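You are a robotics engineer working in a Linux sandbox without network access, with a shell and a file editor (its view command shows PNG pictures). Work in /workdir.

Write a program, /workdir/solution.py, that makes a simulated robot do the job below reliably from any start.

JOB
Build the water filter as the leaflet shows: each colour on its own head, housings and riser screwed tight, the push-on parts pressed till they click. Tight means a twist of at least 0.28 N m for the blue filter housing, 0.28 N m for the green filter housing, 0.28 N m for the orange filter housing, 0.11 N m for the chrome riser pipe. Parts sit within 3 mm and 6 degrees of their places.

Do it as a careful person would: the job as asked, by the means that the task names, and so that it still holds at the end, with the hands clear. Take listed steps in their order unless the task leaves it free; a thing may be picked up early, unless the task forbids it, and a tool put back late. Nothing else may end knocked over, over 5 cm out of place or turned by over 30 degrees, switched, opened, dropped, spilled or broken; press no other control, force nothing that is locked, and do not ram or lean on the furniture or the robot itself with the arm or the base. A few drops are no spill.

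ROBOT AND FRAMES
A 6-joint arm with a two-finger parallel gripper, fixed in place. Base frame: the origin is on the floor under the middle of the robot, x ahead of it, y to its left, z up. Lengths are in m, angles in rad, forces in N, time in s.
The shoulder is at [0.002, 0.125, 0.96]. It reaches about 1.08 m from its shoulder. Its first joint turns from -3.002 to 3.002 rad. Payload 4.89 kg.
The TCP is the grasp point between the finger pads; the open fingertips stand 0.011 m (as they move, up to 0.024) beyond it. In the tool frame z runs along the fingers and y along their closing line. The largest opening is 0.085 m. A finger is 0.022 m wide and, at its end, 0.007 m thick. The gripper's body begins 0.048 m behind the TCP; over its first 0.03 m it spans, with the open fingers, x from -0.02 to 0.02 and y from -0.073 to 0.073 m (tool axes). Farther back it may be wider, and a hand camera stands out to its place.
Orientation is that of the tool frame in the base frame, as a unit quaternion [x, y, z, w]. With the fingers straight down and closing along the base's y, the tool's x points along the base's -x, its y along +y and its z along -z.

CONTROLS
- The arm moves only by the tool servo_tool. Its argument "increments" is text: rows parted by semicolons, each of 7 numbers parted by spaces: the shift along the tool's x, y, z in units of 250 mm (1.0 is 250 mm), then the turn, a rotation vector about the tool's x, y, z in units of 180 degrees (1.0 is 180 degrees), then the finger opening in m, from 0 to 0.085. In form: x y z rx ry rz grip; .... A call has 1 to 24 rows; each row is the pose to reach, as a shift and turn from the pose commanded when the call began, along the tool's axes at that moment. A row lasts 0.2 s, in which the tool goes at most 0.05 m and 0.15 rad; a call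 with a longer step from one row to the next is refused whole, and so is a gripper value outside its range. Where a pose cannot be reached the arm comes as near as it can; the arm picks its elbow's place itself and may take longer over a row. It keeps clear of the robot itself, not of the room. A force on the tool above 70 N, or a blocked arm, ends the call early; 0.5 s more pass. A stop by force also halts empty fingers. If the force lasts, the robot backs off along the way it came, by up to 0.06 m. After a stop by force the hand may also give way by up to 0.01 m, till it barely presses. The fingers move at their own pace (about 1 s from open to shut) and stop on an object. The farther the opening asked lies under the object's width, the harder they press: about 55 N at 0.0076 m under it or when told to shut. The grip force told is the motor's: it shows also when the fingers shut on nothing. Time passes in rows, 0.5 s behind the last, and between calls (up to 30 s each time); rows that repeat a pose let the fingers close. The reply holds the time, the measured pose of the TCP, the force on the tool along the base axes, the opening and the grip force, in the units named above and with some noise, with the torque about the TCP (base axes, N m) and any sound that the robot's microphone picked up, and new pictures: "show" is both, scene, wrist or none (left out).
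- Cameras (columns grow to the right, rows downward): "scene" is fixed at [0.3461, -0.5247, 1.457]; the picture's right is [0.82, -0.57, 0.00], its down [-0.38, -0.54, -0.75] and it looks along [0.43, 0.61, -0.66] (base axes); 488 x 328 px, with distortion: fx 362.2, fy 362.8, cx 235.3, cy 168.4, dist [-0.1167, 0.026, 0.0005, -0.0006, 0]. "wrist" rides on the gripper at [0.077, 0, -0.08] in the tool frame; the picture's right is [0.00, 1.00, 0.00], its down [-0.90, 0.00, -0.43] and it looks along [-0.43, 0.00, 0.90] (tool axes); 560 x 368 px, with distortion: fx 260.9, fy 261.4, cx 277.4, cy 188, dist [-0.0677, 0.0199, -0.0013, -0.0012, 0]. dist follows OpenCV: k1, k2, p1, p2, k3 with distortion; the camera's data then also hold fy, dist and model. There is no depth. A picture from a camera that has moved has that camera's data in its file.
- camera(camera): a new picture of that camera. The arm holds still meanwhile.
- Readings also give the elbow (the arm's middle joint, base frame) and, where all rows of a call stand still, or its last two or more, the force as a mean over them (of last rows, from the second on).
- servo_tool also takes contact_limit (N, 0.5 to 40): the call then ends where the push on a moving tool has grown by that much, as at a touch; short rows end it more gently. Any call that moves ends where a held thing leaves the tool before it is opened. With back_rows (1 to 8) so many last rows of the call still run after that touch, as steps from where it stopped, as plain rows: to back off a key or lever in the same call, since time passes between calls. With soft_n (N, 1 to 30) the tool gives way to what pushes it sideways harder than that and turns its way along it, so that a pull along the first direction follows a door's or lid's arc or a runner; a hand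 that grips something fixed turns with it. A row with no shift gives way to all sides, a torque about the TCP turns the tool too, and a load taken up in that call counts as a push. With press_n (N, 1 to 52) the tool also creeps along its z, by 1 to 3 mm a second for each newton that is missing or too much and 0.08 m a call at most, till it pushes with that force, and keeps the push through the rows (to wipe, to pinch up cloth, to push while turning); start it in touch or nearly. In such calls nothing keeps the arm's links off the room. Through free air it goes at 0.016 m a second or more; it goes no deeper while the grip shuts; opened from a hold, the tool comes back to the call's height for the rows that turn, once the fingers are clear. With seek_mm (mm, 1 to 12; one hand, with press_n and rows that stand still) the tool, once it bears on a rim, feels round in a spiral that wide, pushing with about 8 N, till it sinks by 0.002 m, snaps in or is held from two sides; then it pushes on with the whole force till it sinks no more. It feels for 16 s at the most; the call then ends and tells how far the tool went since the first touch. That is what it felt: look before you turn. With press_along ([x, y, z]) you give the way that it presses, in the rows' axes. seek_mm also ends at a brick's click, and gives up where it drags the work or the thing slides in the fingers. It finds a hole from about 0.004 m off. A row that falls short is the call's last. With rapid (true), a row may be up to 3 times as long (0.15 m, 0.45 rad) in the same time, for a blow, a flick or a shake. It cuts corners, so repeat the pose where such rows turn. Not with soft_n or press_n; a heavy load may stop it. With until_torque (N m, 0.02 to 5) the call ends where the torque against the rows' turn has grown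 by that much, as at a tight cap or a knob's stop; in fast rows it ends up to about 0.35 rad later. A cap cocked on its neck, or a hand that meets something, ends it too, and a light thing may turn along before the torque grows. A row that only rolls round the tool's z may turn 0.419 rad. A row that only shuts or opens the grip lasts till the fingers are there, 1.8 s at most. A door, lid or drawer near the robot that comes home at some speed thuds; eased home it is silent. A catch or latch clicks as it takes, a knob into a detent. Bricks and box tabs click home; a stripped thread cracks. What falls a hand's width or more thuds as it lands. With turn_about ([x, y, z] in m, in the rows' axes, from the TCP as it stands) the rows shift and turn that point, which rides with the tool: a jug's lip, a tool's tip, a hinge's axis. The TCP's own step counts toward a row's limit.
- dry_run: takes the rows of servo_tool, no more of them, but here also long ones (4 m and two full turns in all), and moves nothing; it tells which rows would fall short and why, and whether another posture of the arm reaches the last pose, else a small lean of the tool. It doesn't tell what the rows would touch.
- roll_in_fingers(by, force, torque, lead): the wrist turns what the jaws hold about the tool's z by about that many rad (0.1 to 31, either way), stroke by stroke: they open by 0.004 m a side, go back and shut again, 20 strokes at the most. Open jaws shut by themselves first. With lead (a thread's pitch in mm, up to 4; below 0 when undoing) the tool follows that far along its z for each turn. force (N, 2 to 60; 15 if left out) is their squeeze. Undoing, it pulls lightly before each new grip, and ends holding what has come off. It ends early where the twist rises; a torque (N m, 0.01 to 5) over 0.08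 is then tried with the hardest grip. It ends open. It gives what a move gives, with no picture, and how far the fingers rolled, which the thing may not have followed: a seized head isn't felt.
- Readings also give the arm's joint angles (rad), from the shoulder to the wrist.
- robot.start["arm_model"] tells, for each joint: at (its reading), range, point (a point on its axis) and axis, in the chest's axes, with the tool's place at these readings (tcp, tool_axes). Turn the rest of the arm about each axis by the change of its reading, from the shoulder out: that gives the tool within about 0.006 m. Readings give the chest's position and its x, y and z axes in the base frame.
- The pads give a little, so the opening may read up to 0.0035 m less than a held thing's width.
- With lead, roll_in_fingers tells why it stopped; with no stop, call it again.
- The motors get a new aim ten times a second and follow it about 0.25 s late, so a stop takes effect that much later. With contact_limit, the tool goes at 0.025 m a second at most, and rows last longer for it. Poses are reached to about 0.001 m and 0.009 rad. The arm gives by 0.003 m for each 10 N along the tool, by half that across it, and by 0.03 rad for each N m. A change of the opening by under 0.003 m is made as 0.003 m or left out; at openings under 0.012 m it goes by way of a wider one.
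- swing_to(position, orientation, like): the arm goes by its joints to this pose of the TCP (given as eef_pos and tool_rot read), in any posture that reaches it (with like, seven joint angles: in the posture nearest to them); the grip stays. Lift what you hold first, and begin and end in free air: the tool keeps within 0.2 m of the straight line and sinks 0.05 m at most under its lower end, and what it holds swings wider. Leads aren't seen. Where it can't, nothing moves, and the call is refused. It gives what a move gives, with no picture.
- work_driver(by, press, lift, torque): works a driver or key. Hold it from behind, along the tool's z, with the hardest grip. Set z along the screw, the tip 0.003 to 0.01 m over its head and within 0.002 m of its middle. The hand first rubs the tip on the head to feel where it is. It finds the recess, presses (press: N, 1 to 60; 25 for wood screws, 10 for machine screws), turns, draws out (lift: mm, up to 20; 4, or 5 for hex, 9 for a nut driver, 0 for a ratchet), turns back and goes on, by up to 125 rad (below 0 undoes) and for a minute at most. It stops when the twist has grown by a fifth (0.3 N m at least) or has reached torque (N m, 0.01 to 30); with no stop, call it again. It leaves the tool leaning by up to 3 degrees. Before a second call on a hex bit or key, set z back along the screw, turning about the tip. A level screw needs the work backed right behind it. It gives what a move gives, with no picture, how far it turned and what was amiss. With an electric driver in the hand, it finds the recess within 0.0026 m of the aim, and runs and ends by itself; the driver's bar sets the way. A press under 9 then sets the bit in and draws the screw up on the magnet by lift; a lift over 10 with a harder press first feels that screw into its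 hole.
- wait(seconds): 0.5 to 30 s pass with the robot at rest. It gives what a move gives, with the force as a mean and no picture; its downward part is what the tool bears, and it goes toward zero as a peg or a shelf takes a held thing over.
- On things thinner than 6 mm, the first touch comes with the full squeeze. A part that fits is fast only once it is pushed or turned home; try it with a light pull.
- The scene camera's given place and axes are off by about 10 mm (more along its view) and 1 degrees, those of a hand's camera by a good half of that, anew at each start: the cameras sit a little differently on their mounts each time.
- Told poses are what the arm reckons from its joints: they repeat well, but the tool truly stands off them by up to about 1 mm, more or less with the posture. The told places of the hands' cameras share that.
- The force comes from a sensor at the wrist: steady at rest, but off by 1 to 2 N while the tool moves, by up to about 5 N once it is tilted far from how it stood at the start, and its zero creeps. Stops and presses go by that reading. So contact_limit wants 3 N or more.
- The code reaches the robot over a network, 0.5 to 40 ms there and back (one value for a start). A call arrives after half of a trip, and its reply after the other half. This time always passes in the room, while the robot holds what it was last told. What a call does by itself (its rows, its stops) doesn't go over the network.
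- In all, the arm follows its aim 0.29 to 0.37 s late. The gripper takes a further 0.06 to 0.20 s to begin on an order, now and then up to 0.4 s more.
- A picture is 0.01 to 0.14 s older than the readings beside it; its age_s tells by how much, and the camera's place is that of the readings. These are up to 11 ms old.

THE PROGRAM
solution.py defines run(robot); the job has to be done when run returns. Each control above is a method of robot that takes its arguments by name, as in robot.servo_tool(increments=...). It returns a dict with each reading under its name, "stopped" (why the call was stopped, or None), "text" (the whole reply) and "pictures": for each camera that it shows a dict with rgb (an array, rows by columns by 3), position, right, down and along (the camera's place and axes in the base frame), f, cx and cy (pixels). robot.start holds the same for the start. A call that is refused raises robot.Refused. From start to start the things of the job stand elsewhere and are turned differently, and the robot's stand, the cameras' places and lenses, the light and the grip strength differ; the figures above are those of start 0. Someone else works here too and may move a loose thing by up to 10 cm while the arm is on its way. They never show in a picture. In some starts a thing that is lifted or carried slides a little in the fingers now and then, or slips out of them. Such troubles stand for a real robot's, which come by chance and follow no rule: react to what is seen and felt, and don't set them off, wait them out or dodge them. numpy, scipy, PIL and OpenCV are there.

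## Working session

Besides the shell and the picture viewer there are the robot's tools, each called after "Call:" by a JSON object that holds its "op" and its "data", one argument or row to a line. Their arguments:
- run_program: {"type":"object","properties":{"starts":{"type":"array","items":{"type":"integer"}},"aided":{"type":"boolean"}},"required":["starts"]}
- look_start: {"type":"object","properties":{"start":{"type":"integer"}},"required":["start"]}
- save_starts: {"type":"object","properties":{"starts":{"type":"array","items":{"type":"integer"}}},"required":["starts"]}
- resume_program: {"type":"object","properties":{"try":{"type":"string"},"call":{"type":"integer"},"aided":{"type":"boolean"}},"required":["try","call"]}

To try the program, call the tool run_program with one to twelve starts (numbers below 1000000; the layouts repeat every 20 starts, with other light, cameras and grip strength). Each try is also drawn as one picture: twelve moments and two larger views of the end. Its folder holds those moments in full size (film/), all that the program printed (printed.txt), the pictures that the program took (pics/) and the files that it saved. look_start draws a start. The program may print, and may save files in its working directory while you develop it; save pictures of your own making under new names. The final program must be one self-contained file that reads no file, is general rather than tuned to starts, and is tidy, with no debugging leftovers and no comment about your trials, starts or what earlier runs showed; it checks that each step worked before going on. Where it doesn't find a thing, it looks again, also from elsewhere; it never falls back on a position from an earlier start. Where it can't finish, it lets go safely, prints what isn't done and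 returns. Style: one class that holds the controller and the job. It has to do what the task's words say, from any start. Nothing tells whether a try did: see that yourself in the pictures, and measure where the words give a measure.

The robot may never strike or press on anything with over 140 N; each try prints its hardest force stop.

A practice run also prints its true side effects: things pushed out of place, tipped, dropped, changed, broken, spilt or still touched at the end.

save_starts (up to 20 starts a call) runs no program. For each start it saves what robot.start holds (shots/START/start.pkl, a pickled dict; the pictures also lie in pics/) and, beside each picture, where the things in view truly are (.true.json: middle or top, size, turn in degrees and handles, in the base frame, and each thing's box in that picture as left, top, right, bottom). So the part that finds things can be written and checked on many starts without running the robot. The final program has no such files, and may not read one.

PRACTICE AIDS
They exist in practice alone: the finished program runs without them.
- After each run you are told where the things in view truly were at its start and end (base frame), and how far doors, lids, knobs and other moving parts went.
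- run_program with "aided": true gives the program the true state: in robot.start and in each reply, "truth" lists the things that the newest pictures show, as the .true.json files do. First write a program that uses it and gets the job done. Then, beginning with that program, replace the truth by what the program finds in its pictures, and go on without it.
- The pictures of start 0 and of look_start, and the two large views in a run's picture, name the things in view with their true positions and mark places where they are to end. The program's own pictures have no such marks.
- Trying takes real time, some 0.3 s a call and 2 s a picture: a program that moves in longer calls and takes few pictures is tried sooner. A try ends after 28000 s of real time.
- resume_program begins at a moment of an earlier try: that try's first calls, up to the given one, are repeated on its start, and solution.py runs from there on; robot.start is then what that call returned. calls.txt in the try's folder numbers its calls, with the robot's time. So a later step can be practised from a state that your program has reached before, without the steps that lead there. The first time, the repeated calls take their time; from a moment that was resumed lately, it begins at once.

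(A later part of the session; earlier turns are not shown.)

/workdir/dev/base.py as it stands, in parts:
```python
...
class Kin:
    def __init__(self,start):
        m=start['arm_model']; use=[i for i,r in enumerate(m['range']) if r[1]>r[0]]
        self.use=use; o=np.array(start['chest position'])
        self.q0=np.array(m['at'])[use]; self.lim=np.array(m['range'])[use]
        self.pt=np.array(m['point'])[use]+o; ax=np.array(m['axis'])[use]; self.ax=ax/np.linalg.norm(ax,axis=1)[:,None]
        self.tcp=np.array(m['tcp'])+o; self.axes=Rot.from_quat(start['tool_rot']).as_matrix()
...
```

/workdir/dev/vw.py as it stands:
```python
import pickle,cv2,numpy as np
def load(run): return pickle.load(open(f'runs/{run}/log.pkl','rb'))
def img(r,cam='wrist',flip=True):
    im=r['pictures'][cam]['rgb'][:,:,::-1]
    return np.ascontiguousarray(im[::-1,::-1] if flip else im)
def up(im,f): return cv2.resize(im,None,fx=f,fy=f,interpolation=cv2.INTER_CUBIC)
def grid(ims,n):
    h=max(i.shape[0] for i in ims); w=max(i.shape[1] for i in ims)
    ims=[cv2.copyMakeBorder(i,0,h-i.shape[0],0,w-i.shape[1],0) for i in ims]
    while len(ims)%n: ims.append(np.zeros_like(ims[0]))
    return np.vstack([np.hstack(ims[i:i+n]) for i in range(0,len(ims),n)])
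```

Call:
{"op": "run_program", "data": {
  "starts": [0,1,2,3,4,5,6,7,8,9],
  "aided": true
}}

```text
start 0: the program ran to its end; ended at 63 s after 51 calls; force stops 0; side effects: none; picture: runs/005_start0/film.png
truly, at the start (base frame, m): water filter base middle [0.799, 0.202, 0.759], turned -94.0 degrees; black sealing ring middle [0.68, -0.034, 0.75], turned -90.0 degrees; black sealing ring middle [0.68, -0.11, 0.75], turned -90.0 degrees; black sealing ring middle [0.68, -0.186, 0.75], turned -90.0 degrees; sediment cartridge middle [0.674, 0.459, 0.754], turned 100.0 degrees; blue filter housing middle [0.787, 0.557, 0.793], turned -87.0 degrees; red vent cap middle [0.685, 0.062, 0.737], turned -149.0 degrees; carbon cartridge middle [0.679, 0.627, 0.775], turned -87.0 degrees; green filter housing middle [0.791, 0.478, 0.793], turned -87.0 degrees; red vent cap middle [0.752, -0.082, 0.744], turned -90.0 degrees; mineral cartridge middle [0.683, 0.551, 0.775], turned -87.0 degrees; orange filter housing middle [0.782, 0.636, 0.793], turned -87.0 degrees; red vent cap middle [0.827, -0.218, 0.744], turned 8.0 degrees; chrome riser pipe middle [0.84, -0.04, 0.801], turned -90.0 degrees; chrome swivel spout middle [0.816, -0.11, 0.772], turned -90.0 degrees; grey inlet elbow middle [0.749, -0.129, 0.745], turned -98.0 degrees
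truly, at the end (base frame, m): water filter base middle [0.799, 0.202, 0.759], turned -94.0 degrees; black sealing ring middle [0.68, -0.034, 0.75], turned -90.0 degrees; black sealing ring middle [0.68, -0.11, 0.75], turned -90.0 degrees; black sealing ring middle [0.68, -0.186, 0.75], turned -90.0 degrees; blue filter housing middle [0.787, 0.557, 0.793], turned -87.0 degrees; red vent cap middle [0.685, 0.062, 0.737], turned -149.0 degrees; green filter housing middle [0.791, 0.478, 0.793], turned -87.0 degrees; red vent cap middle [0.752, -0.082, 0.744], turned -90.0 degrees; orange filter housing middle [0.782, 0.636, 0.793], turned -87.0 degrees; red vent cap middle [0.827, -0.218, 0.744], turned 8.0 degrees; chrome riser pipe middle [0.84, -0.04, 0.801], turned -90.0 degrees; chrome swivel spout middle [0.816, -0.11, 0.772], turned -90.0 degrees; grey inlet elbow middle [0.749, -0.129, 0.745], turned -98.0 degrees; black flow knob middle [0.868, -0.18, 0.747], turned -52.0 degrees; beige fittings tray middle [0.76, -0.11, 0.741], turned -90.0 degrees; water filter leaflet middle [1.058, 0.113, 0.863], turned -72.0 degrees

start 1: the program ran to its end; ended at 63 s after 51 calls; force stops 0; side effects: none; picture: runs/005_start1/film.png
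truly, at the start (base frame, m): water filter base middle [0.68, 0.15, 0.759], turned -90.0 degrees; black sealing ring middle [0.575, -0.083, 0.75], turned -89.0 degrees; black sealing ring middle [0.576, -0.159, 0.75], turned -89.0 degrees; black sealing ring middle [0.577, -0.235, 0.75], turned -89.0 degrees; sediment cartridge middle [0.576, 0.272, 0.747], turned -121.0 degrees; blue filter housing middle [0.692, 0.489, 0.793], turned -81.0 degrees; red vent cap middle [0.569, 0.028, 0.737], turned -151.0 degrees; carbon cartridge middle [0.577, 0.548, 0.775], turned -81.0 degrees; green filter housing middle [0.704, 0.411, 0.793], turned -81.0 degrees; red vent cap middle [0.648, -0.13, 0.744], turned -89.0 degrees; mineral cartridge middle [0.589, 0.473, 0.775], turned -81.0 degrees; orange filter housing middle [0.68, 0.567, 0.793], turned -81.0 degrees; red vent cap middle [0.648, -0.182, 0.744], turned -89.0 degrees; chrome riser pipe middle [0.735, -0.087, 0.801], turned -89.0 degrees; chrome swivel spout middle [0.679, -0.107, 0.745], turned 126.0 degrees; grey inlet elbow middle [0.768, -0.235, 0.745], turned -44.0 degrees
truly, at the end (base frame, m): water filter base middle [0.68, 0.15, 0.759], turned -90.0 degrees; black sealing ring middle [0.575, -0.083, 0.75], turned -89.0 degrees; black sealing ring middle [0.576, -0.159, 0.75], turned -89.0 degrees; black sealing ring middle [0.577, -0.235, 0.75], turned -89.0 degrees; sediment cartridge middle [0.576, 0.272, 0.747], turned -121.0 degrees; blue filter housing middle [0.692, 0.489, 0.793], turned -81.0 degrees; red vent cap middle [0.569, 0.028, 0.737], turned -151.0 degrees; carbon cartridge middle [0.577, 0.548, 0.775], turned -81.0 degrees; green filter housing middle [0.704, 0.411, 0.793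], turned -81.0 degrees; red vent cap middle [0.648, -0.13, 0.744], turned -89.0 degrees; mineral cartridge middle [0.589, 0.473, 0.775], turned -81.0 degrees; orange filter housing middle [0.68, 0.567, 0.793], turned -81.0 degrees; red vent cap middle [0.648, -0.182, 0.744], turned -89.0 degrees; chrome riser pipe middle [0.735, -0.087, 0.801], turned -89.0 degrees; chrome swivel spout middle [0.679, -0.107, 0.745], turned 126.0 degrees; grey inlet elbow middle [0.768, -0.235, 0.745], turned -44.0 degrees

start 2: the program ran to its end; ended at 64 s after 51 calls; force stops 0; side effects: none; picture: runs/005_start2/film.png
truly, at the start (base frame, m): water filter base middle [0.73, 0.25, 0.759], turned -90.0 degrees; black sealing ring middle [0.613, 0.021, 0.75], turned -90.0 degrees; black sealing ring middle [0.612, -0.055, 0.75], turned -90.0 degrees; black sealing ring middle [0.612, -0.131, 0.75], turned -90.0 degrees; sediment cartridge middle [0.606, 0.404, 0.747], turned 154.0 degrees; blue filter housing middle [0.746, 0.576, 0.793], turned -100.0 degrees; red vent cap middle [0.83, 0.098, 0.737], turned 100.0 degrees; carbon cartridge middle [0.657, 0.669, 0.775], turned -100.0 degrees; green filter housing middle [0.732, 0.498, 0.793], turned -100.0 degrees; red vent cap middle [0.747, -0.123, 0.744], turned 176.0 degrees; mineral cartridge middle [0.644, 0.594, 0.775], turned -100.0 degrees; orange filter housing middle [0.76, 0.654, 0.793], turned -100.0 degrees; red vent cap middle [0.747, -0.157, 0.744], turned 0.0 degrees; chrome riser pipe middle [0.773, 0.015, 0.801], turned -90.0 degrees; chrome swivel spout middle [0.797, -0.064, 0.749], turned 71.0 degrees; grey inlet elbow middle [0.799, -0.141, 0.745], turned -43.0 degrees
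truly, at the end (base frame, m): water filter base middle [0.73, 0.25, 0.759], turned -90.0 degrees; black sealing ring middle [0.613, 0.021, 0.75], turned -90.0 degrees; black sealing ring middle [0.612, -0.055, 0.75], turned -90.0 degrees; black sealing ring middle [0.612, -0.131, 0.75], turned -90.0 degrees; sediment cartridge middle [0.606, 0.404, 0.747], turned 154.0 degrees; blue filter housing middle [0.746, 0.576, 0.793], turned -100.0 degrees; red vent cap middle [0.83, 0.098, 0.737], turned 100.0 degrees; carbon cartridge middle [0.657, 0.669, 0.775], turned -100.0 degrees; green filter housing middle [0.732, 0.498, 0.793], turned -100.0 degrees; red vent cap middle [0.747, -0.123, 0.744], turned 176.0 degrees; mineral cartridge middle [0.644, 0.594, 0.775], turned -100.0 degrees; orange filter housing middle [0.76, 0.654, 0.793], turned -100.0 degrees; red vent cap middle [0.747, -0.157, 0.744], turned 0.0 degrees; chrome riser pipe middle [0.773, 0.015, 0.801], turned -90.0 degrees; chrome swivel spout middle [0.797, -0.064, 0.749], turned 71.0 degrees; grey inlet elbow middle [0.799, -0.141, 0.745], turned -43.0 degrees

start 3: the program ran to its end; ended at 63 s after 51 calls; force stops 0; side effects: none; picture: runs/005_start3/film.png
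truly, at the start (base frame, m): water filter base middle [0.819, 0.208, 0.759], turned -87.0 degrees; black sealing ring middle [0.668, -0.045, 0.75], turned -84.0 degrees; black sealing ring middle [0.675, -0.12, 0.75], turned -84.0 degrees; black sealing ring middle [0.683, -0.196, 0.75], turned -84.0 degrees; sediment cartridge middle [0.748, 0.442, 0.754], turned -76.0 degrees; blue filter housing middle [0.795, 0.55, 0.793], turned -80.0 degrees; red vent cap middle [0.76, -0.05, 0.744], turned 66.0 degrees; carbon cartridge middle [0.68, 0.607, 0.775], turned -80.0 degrees; green filter housing middle [0.809, 0.473, 0.793], turned -80.0 degrees; red vent cap middle [0.728, -0.129, 0.744], turned 11.0 degrees; mineral cartridge middle [0.693, 0.533, 0.775], turned -80.0 degrees; orange filter housing middle [0.782, 0.628, 0.793], turned -80.0 degrees; red vent cap middle [0.844, -0.143, 0.744], turned -110.0 degrees; chrome riser pipe middle [0.828, -0.035, 0.801], turned -84.0 degrees; chrome swivel spout middle [0.801, -0.094, 0.749], turned 168.0 degrees; grey inlet elbow middle [0.834, -0.18, 0.751], turned -84.0 degrees
truly, at the end (base frame, m): water filter base middle [0.819, 0.208, 0.759], turned -87.0 degrees; black sealing ring middle [0.668, -0.045, 0.75], turned -84.0 degrees; black sealing ring middle [0.675, -0.12, 0.75], turned -84.0 degrees; black sealing ring middle [0.683, -0.196, 0.75], turned -84.0 degrees; sediment cartridge middle [0.748, 0.442, 0.754], turned -76.0 degrees; blue filter housing middle [0.795, 0.55, 0.793], turned -80.0 degrees; red vent cap middle [0.76, -0.05, 0.744], turned 66.0 degrees; carbon cartridge middle [0.68, 0.607, 0.775], turned -80.0 degrees; green filter housing middle [0.809, 0.473, 0.793], turned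 -80.0 degrees; red vent cap middle [0.728, -0.129, 0.744], turned 11.0 degrees; mineral cartridge middle [0.693, 0.533, 0.775], turned -80.0 degrees; orange filter housing middle [0.782, 0.628, 0.793], turned -80.0 degrees; red vent cap middle [0.844, -0.143, 0.744], turned -110.0 degrees; chrome riser pipe middle [0.828, -0.035, 0.801], turned -84.0 degrees; chrome swivel spout middle [0.801, -0.094, 0.749], turned 168.0 degrees; grey inlet elbow middle [0.834, -0.18, 0.751], turned -84.0 degrees

start 4: the program ran to its end; ended at 62 s after 51 calls; force stops 0; side effects: none; picture: runs/005_start4/film.png
truly, at the start (base frame, m): water filter base middle [0.677, 0.038, 0.759], turned -94.0 degrees; black sealing ring middle [0.58, -0.184, 0.75], turned -90.0 degrees; black sealing ring middle [0.58, -0.26, 0.75], turned -90.0 degrees; black sealing ring middle [0.58, -0.336, 0.75], turned -90.0 degrees; sediment cartridge middle [0.657, 0.322, 0.754], turned 80.0 degrees; blue filter housing middle [0.71, 0.393, 0.793], turned -94.0 degrees; red vent cap middle [0.649, -0.192, 0.744], turned 135.0 degrees; carbon cartridge middle [0.611, 0.475, 0.775], turned -94.0 degrees; green filter housing middle [0.733, 0.317, 0.793], turned -19.0 degrees; red vent cap middle [0.769, -0.267, 0.744], turned -92.0 degrees; mineral cartridge middle [0.606, 0.4, 0.775], turned -94.0 degrees; orange filter housing middle [0.715, 0.472, 0.793], turned -94.0 degrees; red vent cap middle [0.725, -0.267, 0.744], turned -1.0 degrees; chrome riser pipe middle [0.74, -0.19, 0.801], turned -90.0 degrees; chrome swivel spout middle [0.747, -0.37, 0.749], turned 162.0 degrees; grey inlet elbow middle [0.718, -0.309, 0.745], turned 41.0 degrees
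truly, at the end (base frame, m): water filter base middle [0.677, 0.038, 0.759], turned -94.0 degrees; black sealing ring middle [0.58, -0.184, 0.75], turned -90.0 degrees; black sealing ring middle [0.58, -0.26, 0.75], turned -90.0 degrees; black sealing ring middle [0.58, -0.336, 0.75], turned -90.0 degrees; sediment cartridge middle [0.657, 0.322, 0.754], turned 80.0 degrees; blue filter housing middle [0.71, 0.393, 0.793], turned -94.0 degrees; carbon cartridge middle [0.611, 0.475, 0.775], turned -94.0 degrees; green filter housing middle [0.733, 0.317, 0.793], turned -19.0 degrees; red vent cap middle [0.769, -0.267, 0.744], turned -92.0 degrees; mineral cartridge middle [0.606, 0.4, 0.775], turned -94.0 degrees; orange filter housing middle [0.715, 0.472, 0.793], turned -94.0 degrees; red vent cap middle [0.725, -0.267, 0.744], turned -1.0 degrees; chrome riser pipe middle [0.74, -0.19, 0.801], turned -90.0 degrees; chrome swivel spout middle [0.747, -0.37, 0.749], turned 162.0 degrees; grey inlet elbow middle [0.718, -0.309, 0.745], turned 41.0 degrees; black flow knob middle [0.665, -0.338, 0.747], turned -90.0 degrees

start 5: the program ran to its end; ended at 62 s after 51 calls; force stops 0; side effects: none; picture: runs/005_start5/film.png
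truly, at the start (base frame, m): water filter base middle [0.855, 0.049, 0.759], turned -88.0 degrees; black sealing ring middle [0.729, -0.193, 0.75], turned -88.0 degrees; black sealing ring middle [0.732, -0.268, 0.75], turned -88.0 degrees; black sealing ring middle [0.735, -0.344, 0.75], turned -88.0 degrees; sediment cartridge middle [0.729, 0.156, 0.747], turned -134.0 degrees; blue filter housing middle [0.863, 0.378, 0.793], turned -86.0 degrees; red vent cap middle [0.839, -0.159, 0.744], turned 119.0 degrees; carbon cartridge middle [0.754, 0.447, 0.775], turned -86.0 degrees; green filter housing middle [0.865, 0.305, 0.764], turned -20.0 degrees; red vent cap middle [0.81, -0.373, 0.744], turned -136.0 degrees; mineral cartridge middle [0.759, 0.371, 0.775], turned -86.0 degrees; orange filter housing middle [0.858, 0.457, 0.793], turned -86.0 degrees; red vent cap middle [0.798, -0.306, 0.744], turned -102.0 degrees; chrome riser pipe middle [0.889, -0.192, 0.801], turned -88.0 degrees; chrome swivel spout middle [0.868, -0.263, 0.772], turned -88.0 degrees; grey inlet elbow middle [0.86, -0.327, 0.745], turned 84.0 degrees
truly, at the end (base frame, m): water filter base middle [0.855, 0.049, 0.759], turned -88.0 degrees; black sealing ring middle [0.729, -0.193, 0.75], turned -88.0 degrees; black sealing ring middle [0.732, -0.268, 0.75], turned -88.0 degrees; black sealing ring middle [0.735, -0.344, 0.75], turned -88.0 degrees; sediment cartridge middle [0.729, 0.156, 0.747], turned -134.0 degrees; blue filter housing middle [0.863, 0.378, 0.793], turned -86.0 degrees; red vent cap middle [0.839, -0.159, 0.744], turned 119.0 degrees; carbon cartridge middle [0.754, 0.447, 0.775], turned -86.0 degrees; green filter housing middle [0.865, 0.305, 0.764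], turned -20.0 degrees; red vent cap middle [0.81, -0.373, 0.744], turned -136.0 degrees; mineral cartridge middle [0.759, 0.371, 0.775], turned -86.0 degrees; orange filter housing middle [0.858, 0.457, 0.793], turned -86.0 degrees; red vent cap middle [0.798, -0.306, 0.744], turned -102.0 degrees; chrome riser pipe middle [0.889, -0.192, 0.801], turned -88.0 degrees; chrome swivel spout middle [0.868, -0.263, 0.772], turned -88.0 degrees; grey inlet elbow middle [0.86, -0.327, 0.745], turned 84.0 degrees

start 6: the program ran to its end; ended at 62 s after 51 calls; force stops 0; side effects: none; picture: runs/005_start6/film.png
truly, at the start (base frame, m): water filter base middle [0.706, 0.21, 0.759], turned -96.0 degrees; black sealing ring middle [0.58, -0.034, 0.75], turned -90.0 degrees; black sealing ring middle [0.58, -0.11, 0.75], turned -90.0 degrees; black sealing ring middle [0.58, -0.186, 0.75], turned -90.0 degrees; sediment cartridge middle [0.611, 0.465, 0.754], turned 159.0 degrees; blue filter housing middle [0.697, 0.545, 0.793], turned -96.0 degrees; red vent cap middle [0.658, -0.047, 0.744], turned 83.0 degrees; carbon cartridge middle [0.602, 0.632, 0.775], turned -96.0 degrees; green filter housing middle [0.689, 0.467, 0.793], turned -96.0 degrees; red vent cap middle [0.77, -0.115, 0.744], turned -166.0 degrees; mineral cartridge middle [0.594, 0.556, 0.775], turned -96.0 degrees; orange filter housing middle [0.706, 0.624, 0.793], turned -96.0 degrees; red vent cap middle [0.673, -0.148, 0.744], turned -70.0 degrees; chrome riser pipe middle [0.74, -0.04, 0.801], turned -90.0 degrees; chrome swivel spout middle [0.719, -0.154, 0.745], turned 91.0 degrees; grey inlet elbow middle [0.762, -0.188, 0.745], turned 81.0 degrees
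truly, at the end (base frame, m): water filter base middle [0.706, 0.21, 0.759], turned -96.0 degrees; black sealing ring middle [0.58, -0.034, 0.75], turned -90.0 degrees; black sealing ring middle [0.58, -0.11, 0.75], turned -90.0 degrees; black sealing ring middle [0.58, -0.186, 0.75], turned -90.0 degrees; sediment cartridge middle [0.611, 0.465, 0.754], turned 159.0 degrees; blue filter housing middle [0.697, 0.545, 0.793], turned -96.0 degrees; red vent cap middle [0.658, -0.047, 0.744], turned 83.0 degrees; carbon cartridge middle [0.602, 0.632, 0.775], turned -96.0 degrees; green filter housing middle [0.689, 0.467, 0.793], turned -96.0 degrees; red vent cap middle [0.77, -0.115, 0.744], turned -166.0 degrees; mineral cartridge middle [0.594, 0.556, 0.775], turned -96.0 degrees; orange filter housing middle [0.706, 0.624, 0.793], turned -96.0 degrees; red vent cap middle [0.673, -0.148, 0.744], turned -70.0 degrees; chrome riser pipe middle [0.74, -0.04, 0.801], turned -90.0 degrees; chrome swivel spout middle [0.719, -0.154, 0.745], turned 91.0 degrees; grey inlet elbow middle [0.762, -0.188, 0.745], turned 81.0 degrees

start 7: the program ran to its end; ended at 62 s after 51 calls; force stops 0; side effects: none; picture: runs/005_start7/film.png
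truly, at the start (base frame, m): water filter base middle [0.662, 0.257, 0.759], turned -94.0 degrees; black sealing ring middle [0.53, 0.016, 0.75], turned -90.0 degrees; black sealing ring middle [0.53, -0.06, 0.75], turned -90.0 degrees; black sealing ring middle [0.53, -0.136, 0.75], turned -90.0 degrees; sediment cartridge middle [0.524, 0.39, 0.747], turned 145.0 degrees; blue filter housing middle [0.656, 0.581, 0.793], turned -90.0 degrees; red vent cap middle [0.536, 0.121, 0.737], turned 26.0 degrees; carbon cartridge middle [0.553, 0.657, 0.775], turned -90.0 degrees; green filter housing middle [0.532, 0.508, 0.793], turned 3.0 degrees; red vent cap middle [0.638, -0.021, 0.744], turned 162.0 degrees; mineral cartridge middle [0.552, 0.581, 0.775], turned -90.0 degrees; orange filter housing middle [0.657, 0.66, 0.793], turned -90.0 degrees; red vent cap middle [0.602, -0.084, 0.744], turned -90.0 degrees; chrome riser pipe middle [0.69, 0.01, 0.801], turned -90.0 degrees; chrome swivel spout middle [0.666, -0.06, 0.772], turned -90.0 degrees; grey inlet elbow middle [0.663, -0.154, 0.745], turned 17.0 degrees
truly, at the end (base frame, m): water filter base middle [0.662, 0.257, 0.759], turned -94.0 degrees; black sealing ring middle [0.53, 0.016, 0.75], turned -90.0 degrees; black sealing ring middle [0.53, -0.06, 0.75], turned -90.0 degrees; black sealing ring middle [0.53, -0.136, 0.75], turned -90.0 degrees; sediment cartridge middle [0.524, 0.39, 0.747], turned 145.0 degrees; blue filter housing middle [0.656, 0.581, 0.793], turned -90.0 degrees; red vent cap middle [0.536, 0.121, 0.737], turned 26.0 degrees; carbon cartridge middle [0.553, 0.657, 0.775], turned -90.0 degrees; green filter housing middle [0.532, 0.508, 0.793], turned 3.0 degrees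; red vent cap middle [0.638, -0.021, 0.744], turned 162.0 degrees; mineral cartridge middle [0.552, 0.581, 0.775], turned -90.0 degrees; orange filter housing middle [0.657, 0.66, 0.793], turned -90.0 degrees; red vent cap middle [0.602, -0.084, 0.744], turned -90.0 degrees; chrome riser pipe middle [0.69, 0.01, 0.801], turned -90.0 degrees; chrome swivel spout middle [0.666, -0.06, 0.772], turned -90.0 degrees; grey inlet elbow middle [0.663, -0.154, 0.745], turned 17.0 degrees

start 8: the program ran to its end; ended at 62 s after 51 calls; force stops 0; side effects: none; picture: runs/005_start8/film.png
truly, at the start (base frame, m): water filter base middle [0.698, 0.05, 0.759], turned -92.0 degrees; black sealing ring middle [0.58, -0.184, 0.75], turned -90.0 degrees; black sealing ring middle [0.58, -0.26, 0.75], turned -90.0 degrees; black sealing ring middle [0.58, -0.336, 0.75], turned -90.0 degrees; sediment cartridge middle [0.722, 0.277, 0.754], turned 162.0 degrees; blue filter housing middle [0.712, 0.36, 0.793], turned -90.0 degrees; red vent cap middle [0.693, -0.153, 0.744], turned 15.0 degrees; carbon cartridge middle [0.608, 0.436, 0.775], turned -90.0 degrees; green filter housing middle [0.552, 0.167, 0.757], turned -163.0 degrees; red vent cap middle [0.652, -0.232, 0.744], turned -90.0 degrees; mineral cartridge middle [0.608, 0.36, 0.775], turned -90.0 degrees; orange filter housing middle [0.712, 0.439, 0.793], turned -90.0 degrees; red vent cap middle [0.689, -0.247, 0.744], turned -81.0 degrees; chrome riser pipe middle [0.74, -0.19, 0.801], turned -90.0 degrees; chrome swivel spout middle [0.712, -0.362, 0.749], turned -3.0 degrees; grey inlet elbow middle [0.761, -0.362, 0.745], turned -180.0 degrees
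truly, at the end (base frame, m): water filter base middle [0.698, 0.05, 0.759], turned -92.0 degrees; black sealing ring middle [0.58, -0.184, 0.75], turned -90.0 degrees; black sealing ring middle [0.58, -0.26, 0.75], turned -90.0 degrees; black sealing ring middle [0.58, -0.336, 0.75], turned -90.0 degrees; sediment cartridge middle [0.722, 0.277, 0.754], turned 162.0 degrees; blue filter housing middle [0.712, 0.36, 0.793], turned -90.0 degrees; red vent cap middle [0.693, -0.153, 0.744], turned 15.0 degrees; carbon cartridge middle [0.608, 0.436, 0.775], turned -90.0 degrees; green filter housing middle [0.552, 0.167, 0.757], turned -163.0 degrees; red vent cap middle [0.652, -0.232, 0.744], turned -90.0 degrees; mineral cartridge middle [0.608, 0.36, 0.775], turned -90.0 degrees; orange filter housing middle [0.712, 0.439, 0.793], turned -90.0 degrees; red vent cap middle [0.689, -0.247, 0.744], turned -81.0 degrees; chrome riser pipe middle [0.74, -0.19, 0.801], turned -90.0 degrees; chrome swivel spout middle [0.712, -0.362, 0.749], turned -3.0 degrees; grey inlet elbow middle [0.761, -0.362, 0.745], turned -180.0 degrees

start 9: the program ran to its end; ended at 66 s after 51 calls; force stops 0; side effects: none; picture: runs/005_start9/film.png
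truly, at the start (base frame, m): water filter base middle [0.829, 0.259, 0.759], turned -89.0 degrees; black sealing ring middle [0.68, 0.016, 0.75], turned -90.0 degrees; black sealing ring middle [0.68, -0.06, 0.75], turned -90.0 degrees; black sealing ring middle [0.68, -0.136, 0.75], turned -90.0 degrees; sediment cartridge middle [0.673, 0.379, 0.747], turned -81.0 degrees; blue filter housing middle [0.765, 0.588, 0.793], turned -84.0 degrees; red vent cap middle [0.759, 0.048, 0.744], turned -115.0 degrees; carbon cartridge middle [0.654, 0.653, 0.775], turned -84.0 degrees; green filter housing middle [0.694, 0.517, 0.764], turned 106.0 degrees; red vent cap middle [0.844, -0.167, 0.744], turned -113.0 degrees; mineral cartridge middle [0.661, 0.578, 0.775], turned -84.0 degrees; orange filter housing middle [0.757, 0.666, 0.793], turned -84.0 degrees; red vent cap middle [0.764, -0.019, 0.744], turned -77.0 degrees; chrome riser pipe middle [0.84, 0.01, 0.801], turned -90.0 degrees; chrome swivel spout middle [0.861, -0.062, 0.745], turned -53.0 degrees; grey inlet elbow middle [0.82, -0.112, 0.745], turned -54.0 degrees
truly, at the end (base frame, m): water filter base middle [0.829, 0.259, 0.759], turned -89.0 degrees; black sealing ring middle [0.68, 0.016, 0.75], turned -90.0 degrees; black sealing ring middle [0.68, -0.06, 0.75], turned -90.0 degrees; black sealing ring middle [0.68, -0.136, 0.75], turned -90.0 degrees; sediment cartridge middle [0.673, 0.379, 0.747], turned -81.0 degrees; blue filter housing middle [0.765, 0.588, 0.793], turned -84.0 degrees; red vent cap middle [0.759, 0.048, 0.744], turned -115.0 degrees; carbon cartridge middle [0.654, 0.653, 0.775], turned -84.0 degrees; green filter housing middle [0.694, 0.517, 0.764], turned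 106.0 degrees; red vent cap middle [0.844, -0.167, 0.744], turned -113.0 degrees; mineral cartridge middle [0.661, 0.578, 0.775], turned -84.0 degrees; orange filter housing middle [0.757, 0.666, 0.793], turned -84.0 degrees; red vent cap middle [0.764, -0.019, 0.744], turned -77.0 degrees; chrome riser pipe middle [0.84, 0.01, 0.801], turned -90.0 degrees; chrome swivel spout middle [0.861, -0.062, 0.745], turned -53.0 degrees; grey inlet elbow middle [0.82, -0.112, 0.745], turned -54.0 degrees
```

```bash
ls /workdir/runs
```

```text
002_start2
003_start2
004_start2
005_start0
005_start1
005_start2
005_start3
005_start4
005_start5
005_start6
005_start7
005_start8
005_start9
```

```bash
cd /workdir; python3 -c "
import sys; sys.path.insert(0,'dev')
from vw import *
L=load('005_start7')
print([n for n,r in L])
print([t for n,r in load('005_start0') for t in r['truth'] if 'knob' in t['name']][:1])
ims=[img(r) for n,r in L]
cv2.imwrite('v/a.png',grid([cv2.resize(i,None,fx=.7,fy=.7,interpolation=cv2.INTER_AREA) for i in ims],5))
"
```

```text
['cal', 'cal', 'cal', 'cal', 'cal', 'cal', 'cal', 'cal', 'cal', 'hous', 'hous', 'hous', 'sediment cartridge', 'sediment cartridge', 'green filter housing', 'green filter housing', 'fit', 'fit', 'fit', 'chrome swivel spout', 'chrome swivel spout', 'chrome swivel spout', 'grey inlet elbow', 'grey inlet elbow', 'grey inlet elbow']
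[]
```

View /workdir/v/a.png

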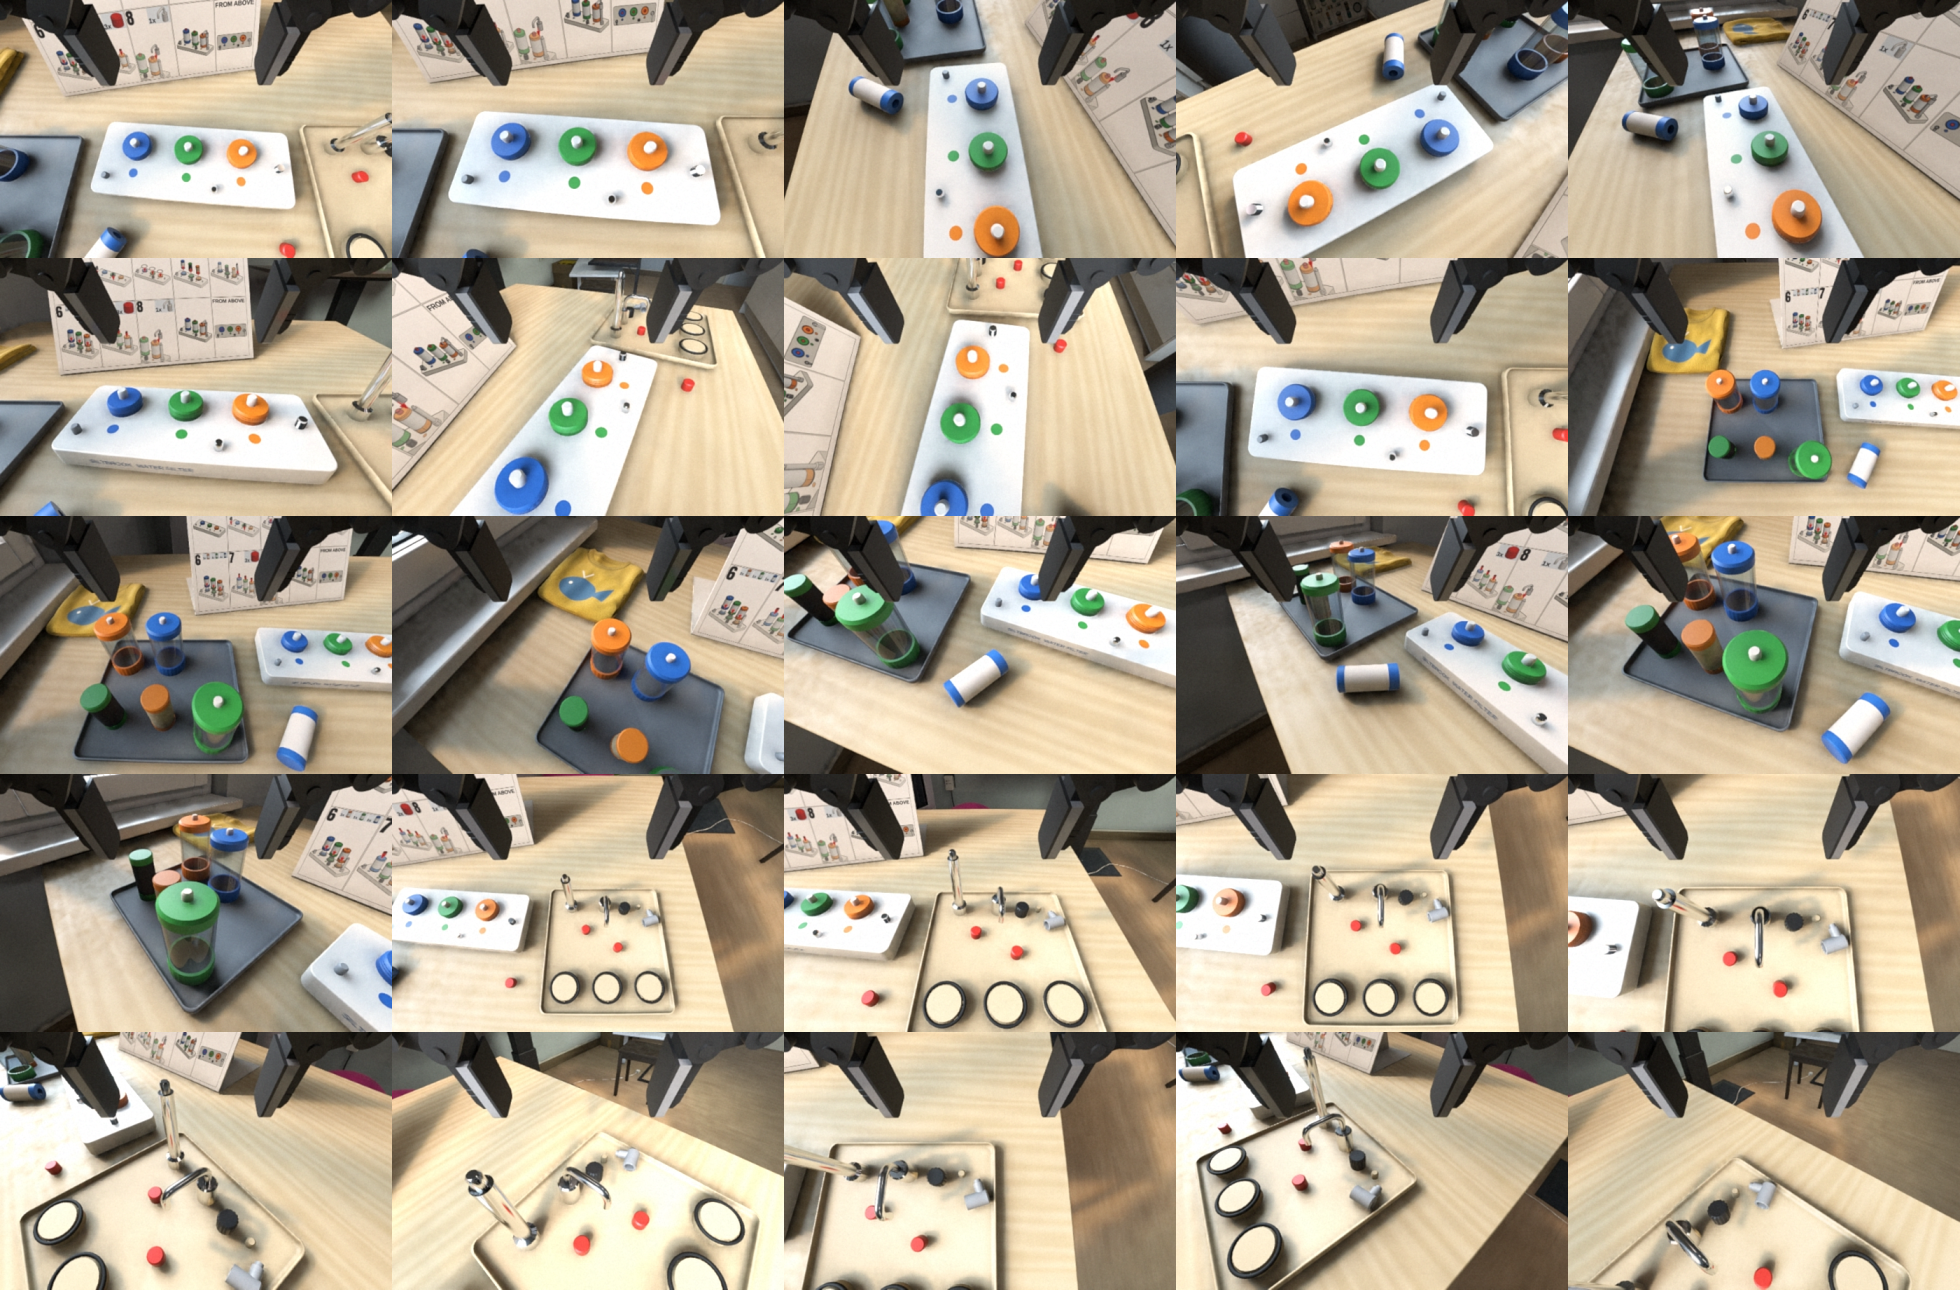

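```bash
cd /workdir; cat > dev/vis.py <<'E'
import numpy as np, cv2, pickle
from scipy.spatial.transform import Rotation as Rot
from scipy.optimize import least_squares
from scipy import ndimage
def rv(v): return cv2.Rodrigues(np.asarray(v,float))[0]
def pose(p=(0,0,0),R=np.eye(3)):
    T=np.eye(4); T[:3,:3]=R; T[:3,3]=p; return T
def app(T,X): return X@T[:3,:3].T+T[:3,3]
def delta(v): return pose(v[:3],rv(v[3:6]))
class View:
    def __init__(s,r,cam='wrist'):
        p=r['pictures'][cam]; s.rgb=p['rgb']; s.f=np.array([p['f'],p['fy']]); s.c=np.array([p['cx'],p['cy']]); s.dist=np.array(p['dist'])
        U,_,V=np.linalg.svd(np.array([p['right'],p['down'],p['along']]).T)
        s.told=pose(p['position'],U@V); s.T=s.told.copy()
        s.im=cv2.GaussianBlur(s.rgb.astype(np.float32),(0,0),0.7)
        s.r=r
    def proj(s,X,T=None):
        T=s.T if T is None else T
        P=(X-T[:3,3])@T[:3,:3]; z=np.maximum(P[...,2],1e-3); x=np.clip(P[...,0]/z,-1.6,1.6); y=np.clip(P[...,1]/z,-1.6,1.6)
        k1,k2,p1,p2,k3=s.dist; r2=x*x+y*y; k=1+r2*(k1+r2*(k2+r2*k3))
        return np.stack([x*k+2*p1*x*y+p2*(r2+2*x*x),y*k+p1*(r2+2*y*y)+2*p2*x*y],-1)*s.f+s.c
    def ray(s,uv):
        K=np.array([[s.f[0],0,s.c[0]],[0,s.f[1],s.c[1]],[0,0,1]])
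        n=cv2.undistortPoints(np.asarray(uv,float).reshape(-1,1,2),K,s.dist)[:,0]
        return np.c_[n,np.ones(len(n))]@s.T[:3,:3].T
    def plane(s,uv,z):
        d=s.ray(uv); return s.T[:3,3]+d*((z-s.T[2,3])/d[:,2])[:,None]
def lathe(prof,at=(0,0,0),axis=(0,0,1)):
    at=np.array(at,float); axis=np.array(axis,float)
    return [np.r_[at+axis*z0,at+axis*z1,r0,r1,1] for z0,z1,r0,r1 in prof]
def tube(pts,r):
    return [np.r_[a,b,r,r,0] for a,b in zip(pts[:-1],pts[1:])]
def basis(u):
    e=np.cross(u,[0.31,0.52,0.79]); e/=np.linalg.norm(e,axis=-1,keepdims=True); return e,np.cross(u,e)
def blocked(S,P,eye,shrink=0.0003):
    a=S[:,None,:3]; ax=S[:,3:6]-S[:,:3]; L=np.linalg.norm(ax,axis=1)[:,None]; u=(ax/L)[:,None]
    d=(eye-P)[None]; o=P[None]-a
    oz=(o*u).sum(-1); dz=(d*u).sum(-1); dz=np.where(abs(dz)<1e-9,1e-9,dz)
    t0=(shrink-oz)/dz; t1=(L-shrink-oz)/dz
    lo=np.maximum(np.minimum(t0,t1),0); hi=np.minimum(np.maximum(t0,t1),1)
    orad=o-oz[...,None]*u; drad=d-dz[...,None]*u
    t=np.clip(-(orad*drad).sum(-1)/((drad**2).sum(-1)+1e-12),lo,hi)
    r=S[:,6:7]+(S[:,7:8]-S[:,6:7])*(oz+t*dz)/L
    return ((hi>lo)&(L>2*shrink)&(np.linalg.norm(orad+t[...,None]*drad,axis=-1)<r-shrink)).any(0)
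def surf(S,idx,t,th):
    s=S[idx]; ax=s[:,3:6]-s[:,:3]; u=ax/np.linalg.norm(ax,axis=1)[:,None]; e1,e2=basis(u)
    rad=e1*np.cos(th)[:,None]+e2*np.sin(th)[:,None]
    return s[:,:3]+ax*t[:,None]+rad*(s[:,6]+(s[:,7]-s[:,6])*t)[:,None],u,rad
def contour(S,eye,spacing=0.002):
    I=[];Tt=[];TH=[];Lb=[]
    for i,s in enumerate(S):
        ax=s[3:6]-s[:3]; L=np.linalg.norm(ax); u=ax/L; e1,e2=basis(u); w=eye-s[:3]
        if s[8]:
            for t in ((0,1) if L>0.0005 else (1,)):
                n=max(10,int(2*np.pi*s[6+t]/spacing)); I+=[i]*n; Tt+=[t]*n; TH+=list(np.arange(n)*2*np.pi/n); Lb+=[0]*n
        c=(s[6]-(s[6]-s[7])/L*(w@u))/max(np.hypot(w@e1,w@e2),1e-9)
        n=int(round(L*np.linalg.norm(np.cross(u,w))/np.linalg.norm(w)/spacing))
        if abs(c)<1 and n:
            for sg in (-1,1):
                I+=[i]*n; Tt+=list((np.arange(n)+.5)/n); TH+=[np.arctan2(w@e2,w@e1)+sg*np.arccos(c)]*n; Lb+=[1]*n
    I,Tt,TH,Lb=map(np.array,(I,Tt,TH,Lb)); Tt=Tt.astype(float)
    P,u,rad=surf(S,I,Tt,TH)
    tan=np.where(Lb[:,None],surf(S,I,Tt+0.01,TH)[0]-P,np.cross(u,rad)); tan/=np.linalg.norm(tan,axis=1)[:,None]
    ok=~blocked(S,P,eye)
    return I[ok],Tt[ok],TH[ok],P[ok],tan[ok]
def edges(v,P,tan,reach):
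    uv=v.proj(P); t=v.proj(P+tan*1e-4)-uv; t/=np.linalg.norm(t,axis=1)[:,None]+1e-12; n=np.c_[-t[:,1],t[:,0]]
    s=np.arange(-reach-1,reach+1.01,0.5)
    prof=0
    for k in (-0.8,0,0.8):
        q=(uv[:,None]+n[:,None]*s[None,:,None]+t[:,None]*k).astype(np.float32)
        prof=prof+np.stack([ndimage.map_coordinates(v.im[...,c],[q[...,1],q[...,0]],order=1,mode='nearest') for c in range(3)],-1)/3
    g=np.linalg.norm(prof[:,2:]-prof[:,:-2],axis=-1); s=s[1:-1]
    pk=(g[:,1:-1]>=g[:,:-2])&(g[:,1:-1]>=g[:,2:])
    sc=pk*np.sqrt(g[:,1:-1])*np.exp(-0.5*(s[1:-1]/reach)**2*2)
    j=sc.argmax(1)+1; r=np.arange(len(j)); a,b,c=g[r,j-1],g[r,j],g[r,j+1]
    off=s[j]+0.5*np.clip(0.5*(a-c)/(a-2*b+c-1e-9),-.5,.5)
    h,w=v.rgb.shape[:2]
    ok=(sc.max(1)>0)&(uv[:,0]>3)&(uv[:,0]<w-4)&(uv[:,1]>3)&(uv[:,1]<h-4)
    return uv+n*off[:,None],n,np.clip((b-3)/20,0,1)*ok
def draw(v,S,T,f=4,m=25,col=(255,255,0)):
    P=app(T,contour(S,app(np.linalg.inv(T),v.T[:3,3]))[3]); uv=v.proj(P)
    h,w=v.rgb.shape[:2]
    lo=np.clip(uv.min(0)-m,0,[w-10,h-10]).astype(int); hi=np.clip(uv.max(0)+m,lo+10,[w,h]).astype(int)
    im=cv2.resize(v.rgb[lo[1]:hi[1],lo[0]:hi[0],::-1],None,fx=f,fy=f,interpolation=cv2.INTER_CUBIC)
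    for p in (uv-lo+0.5)*f-0.5: cv2.circle(im,tuple(np.round(p).astype(int)),1,col,-1)
    return np.ascontiguousarray(im[::-1,::-1])
def fit(views,build,x,reaches=(6,4,2.5,1.5,1.5),prior=None,spacing=0.002):
    """build(x)->(S,T,D): solids, pose, camera correction"""
    x=np.array(x,float); x0=x.copy()
    for reach in reaches:
        S,T,D=build(x); obs=[]
        for v in views:
            v.T=v.told@D
            I,t,th,P,tan=contour(S,app(np.linalg.inv(T),v.T[:3,3]),spacing)
            e,n,w=edges(v,app(T,P),tan@T[:3,:3].T,reach); k=w>0
            obs.append((v,I[k],t[k],th[k],e[k],n[k],w[k]))
        def res(x):
            S,T,D=build(x)
            return np.concatenate([((v.proj(app(T,surf(S,I,t,th)[0]),v.told@D)-e)*n).sum(1) for v,I,t,th,e,n,w in obs])
        W=np.concatenate([o[-1] for o in obs])
        r=res(x); J=np.array([(res(x+1e-5*d)-r)/1e-5 for d in np.eye(len(x))]).T
        dx=np.zeros(len(x)); pr=np.zeros(len(x))+1 if prior is None else 1/np.array(prior)**2
        for k in range(6):
            rr=r+J@dx; w=W/(1+(rr/(0.3*reach))**2)
            dx=-np.linalg.solve((J.T*w)@J+np.diag(pr),(J.T*w)@r+pr*(x-x0))
        x=x+dx
    S,T,D=build(x)
    for v in views: v.T=v.told@D
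    return x,np.median(abs(rr)),np.sum(W*(abs(rr)<0.7))/len(W)
def hsv(v): return cv2.cvtColor(v.im/255,cv2.COLOR_RGB2HSV)
HUE={'blue':218,'green':128,'orange':27,'red':0}
def blobs(v,c,smin=0.35):
    H=hsv(v); d=abs((H[...,0]-HUE[c]+180)%360-180)
    m=((d<(25 if c in('blue','green') else 13))&(H[...,1]>smin)&(H[...,2]>0.12)).astype(np.uint8)
    n,l,st,ce=cv2.connectedComponentsWithStats(m)
    return ce[1:][st[1:,4]>12],st[1:,4][st[1:,4]>12]
def truth(L,name):
    return [t for t in L[0][1]['truth'] if t['name']==name]
E
cat > dev/t1.py <<'E'
import sys; sys.path.insert(0,'dev')
from vis import *; from vw import grid,load
for s in range(10):
    L=load(f'005_start{s}'); V=[View(r) for n,r in L if n=='cal']; t=truth(L,'water filter base')[0]
    B=lambda x: pose(x[:3],rv([0,0,x[3]]))
    x0=np.r_[t['centre'][:2],0.76,np.radians(t['yaw']),np.zeros(6)]
    dots=np.array([[-.091,-.026,0],[-.009,-.026,0],[.073,-.026,0]])
    obs=[]
    for v in V:
        for c,d in zip(['blue','green','orange'],dots):
            ce,ar=blobs(v,c,0.3); uv=v.proj(app(B(x0),d))
            if len(ce):
                e=np.linalg.norm(ce-uv,axis=1)+ (ar>600)*100
                if e.min()<14: obs.append((v,d,ce[e.argmin()]))
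    f=lambda x:np.concatenate([v.proj(app(B(x),d),v.told@delta(x[4:]))-u for v,d,u in obs])
    r=least_squares(f,x0,loss='soft_l1',x_scale=0.01); x=r.x
    def build(y):
        S=[]
        for i in range(3):
            u=y[10]+(i-1)*y[11]
            S+=lathe([(0,0.0002,y[12],y[12])],(u,-0.026,0))
        return np.array(S),B(y),delta(y[4:10])
    y,m,fr=fit(V,build,np.r_[x,-.009,.082,.007],prior=[1]*10+[1e-6,1,1],spacing=0.001,reaches=(3,2,1.5))
    print(s,len(obs),'%.2f'%np.median(abs(r.fun)),np.round(1000*(y[:3]-x0[:3]),1),np.round(np.degrees(y[3]),2),t['yaw'],np.round(y[4:7]*1000,1),np.round(np.degrees(y[7:10]),2),np.round(y[11:]*1000,2),'%.2f %.2f'%(m,fr))
    pickle.dump(y,open(f'dev/cal{s}.pkl','wb'))
E
python3 dev/t1.py
```

```text
0 27 0.11 [1.  0.5 2.2] -93.77 -94.0 [ 1.1 -5.1  2.9] [ 0.06 -0.14 -0.47] [83.27  6.84] 0.09 1.00
1 27 0.09 [-0.6  1.1  1.9] -89.84 -90.0 [-0.6 -1.6 -4.4] [-0.16  0.15 -0.93] [83.16  6.79] 0.08 1.00
2 25 0.22 [-1.5 -0.6  1.7] -89.78 -90.0 [ 0.8  8.1 -1.5] [ 0.03  0.28 -0.57] [83.89  6.92] 0.12 1.00
3 27 0.13 [-1.4 -0.9  1.7] -86.91 -87.0 [ 0.2 -1.7 -1.8] [-0.09  0.24  0.2 ] [83.11  6.78] 0.09 1.00
4 25 0.18 [ 0.3 -0.4  2.5] -94.17 -94.0 [-0.3  4.8  7.8] [-0.44  0.56  0.44] [82.65  6.58] 0.15 1.00
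5 19 0.09 [-1.   0.1  2.3] -87.98 -88.0 [-0.7  1.4 20.5] [ 0.31 -0.15 -0.48] [82.68  6.85] 0.08 1.00
6 27 0.18 [ 1.6 -0.8  1.6] -95.56 -96.0 [-0.3 -1.1 11. ] [-0.22  0.5  -0.34] [83.14  6.78] 0.13 1.00
7 26 0.11 [-0.5  1.4  2.3] -94.3 -94.0 [-7.2 -1.3  3.8] [-0.01  0.3  -0.04] [83.06  6.74] 0.10 1.00
8 27 0.14 [-0.3 -0.1  2.3] -92.34 -92.0 [-1.4  1.1 -2.7] [ 0.04  0.39 -0.63] [82.61  6.79] 0.14 1.00
9 26 0.09 [ 0.7 -0.2  1.5] -89.3 -89.0 [ 0.4  3.3 -9.3] [-0.59 -0.31 -0.03] [83.05  6.78] 0.12 1.00
```

```bash
cd /workdir; cat > dev/t2.py <<'E'
import sys; sys.path.insert(0,'dev')
from vis import *; from vw import grid,load
np.set_printoptions(suppress=True,linewidth=200)
ims=[]
for s in [0,1,3,7,9]:
    L=load(f'005_start{s}'); V=[View(r) for n,r in L if n=='cal']
    y=pickle.load(open(f'dev/cal{s}.pkl','rb')); B=pose(y[:3],rv([0,0,y[3]])); D=delta(y[4:10])
    def head(x): return np.array(lathe([(0,x[3],x[2],x[2]),(x[3],x[4],x[2],x[5]),(x[4],x[7]-.002,x[6],x[6]),(x[7]-.002,x[7],x[6],x[8])])),B@pose([x[0],x[1],0]),D
    def pin(x): return np.array(lathe([(0,x[3]-.0015,x[2],x[2]),(x[3]-.0015,x[3],x[2],x[2]-.001)])),B@pose([x[0],x[1],0]),D
    for name,b,x0 in [('blue',head,[-.092,.016,.022,.013,.015,.021,.006,.027,.005]),('green',head,[-.009,.016,.022,.013,.015,.021,.006,.027,.005]),('orange',head,[.074,.016,.022,.013,.015,.021,.006,.027,.005]),
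        ('inlet',pin,[-.133,-.033,.005,.01]),('knob',pin,[.033,-.04,.005,.012]),('stud',pin,[.131,-.003,.006,.012])]:
        x,m,fr=fit(V,b,x0,reaches=(4,3,2,1.5,1.5),spacing=0.001,prior=[.003]*len(x0))
        print(s,name,np.round(x*1000,1),'%.2f %.2f'%(m,fr))
        if s in(1,):
            S,T,_=b(x); ims+=[draw(V[k],S,T,f=4 if b is head else 8,m=8) for k in (1,5)]
cv2.imwrite('v/a.png',grid(ims,6))
E
python3 dev/t2.py | sort -k2,2 -s
```

```text
0 blue [-92.3  16.1  22.9  11.4  15.   21.2   6.1  26.8   4.8] 0.19 0.80
1 blue [-92.2  16.1  22.8  11.4  15.   21.2   6.1  26.8   4.7] 0.19 0.82
3 blue [-92.1  16.1  22.8  11.1  14.7  21.3   6.1  26.5   5.3] 0.21 0.76
7 blue [-92.3  15.9  21.3  14.7  14.7  21.2   5.1  29.3   5.2] 0.39 0.64
9 blue [-92.1  16.1  22.9  11.2  14.8  21.1   5.8  27.3   4.9] 0.21 0.83
0 green [-8.9 16.1 22.9 10.8 12.  22.8  6.1 24.6  6.1] 0.23 0.79
1 green [-9.  16.1 22.9 10.3 14.8 21.6  6.1 26.   5.6] 0.32 0.74
3 green [-9.  16.1 22.9  5.5 11.7 22.8  6.2 24.3  6.1] 0.28 0.77
7 green [-9.1 16.  22.6 11.6 14.9 21.2  5.8 27.7  5.1] 0.34 0.71
9 green [-9.  16.1 23.   9.9 15.1 21.3  6.  26.8  5. ] 0.30 0.78
0 inlet [-133.4  -34.     4.9   10.4] 0.20 0.79
1 inlet [-133.3  -34.     4.9   10.5] 0.19 0.79
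3 inlet [-133.2  -34.     5.    10.2] 0.24 0.71
7 inlet [-133.   -34.1    4.7   10.9] 0.26 0.82
9 inlet [-133.2  -34.     4.8   10.1] 0.28 0.77
0 knob [ 33.1 -41.1   3.4  12.5] 0.30 0.67
1 knob [ 33.1 -41.1   3.3  12.3] 0.28 0.70
3 knob [ 33.  -41.1   3.4  12.5] 0.32 0.63
7 knob [ 33.  -41.1   3.3  12.2] 0.28 0.70
9 knob [ 33.  -41.1   3.3  12.3] 0.26 0.70
0 orange [74.3 16.1 22.8 12.  12.3 22.7  6.1 23.8  6.3] 0.21 0.80
1 orange [74.2 16.1 22.7 11.5 12.7 22.4  6.  23.5  6.2] 0.26 0.77
3 orange [74.1 16.1 22.8 10.9 14.9 21.4  6.1 24.4  6.1] 0.26 0.74
7 orange [74.1 16.  22.7 11.5 14.9 21.1  6.1 23.5  6.3] 0.25 0.78
9 orange [74.  16.  22.7 11.8 15.3 21.2  6.1 23.3  6.3] 0.28 0.79
0 stud [132.6  -3.8   5.7  13. ] 0.42 0.72
1 stud [132.4  -3.9   5.7  12.7] 0.36 0.71
3 stud [132.6  -3.8   5.7  12.5] 0.40 0.65
7 stud [132.   -4.    5.7  12.7] 0.40 0.72
9 stud [132.2  -3.9   5.7  12.8] 0.40 0.69
```

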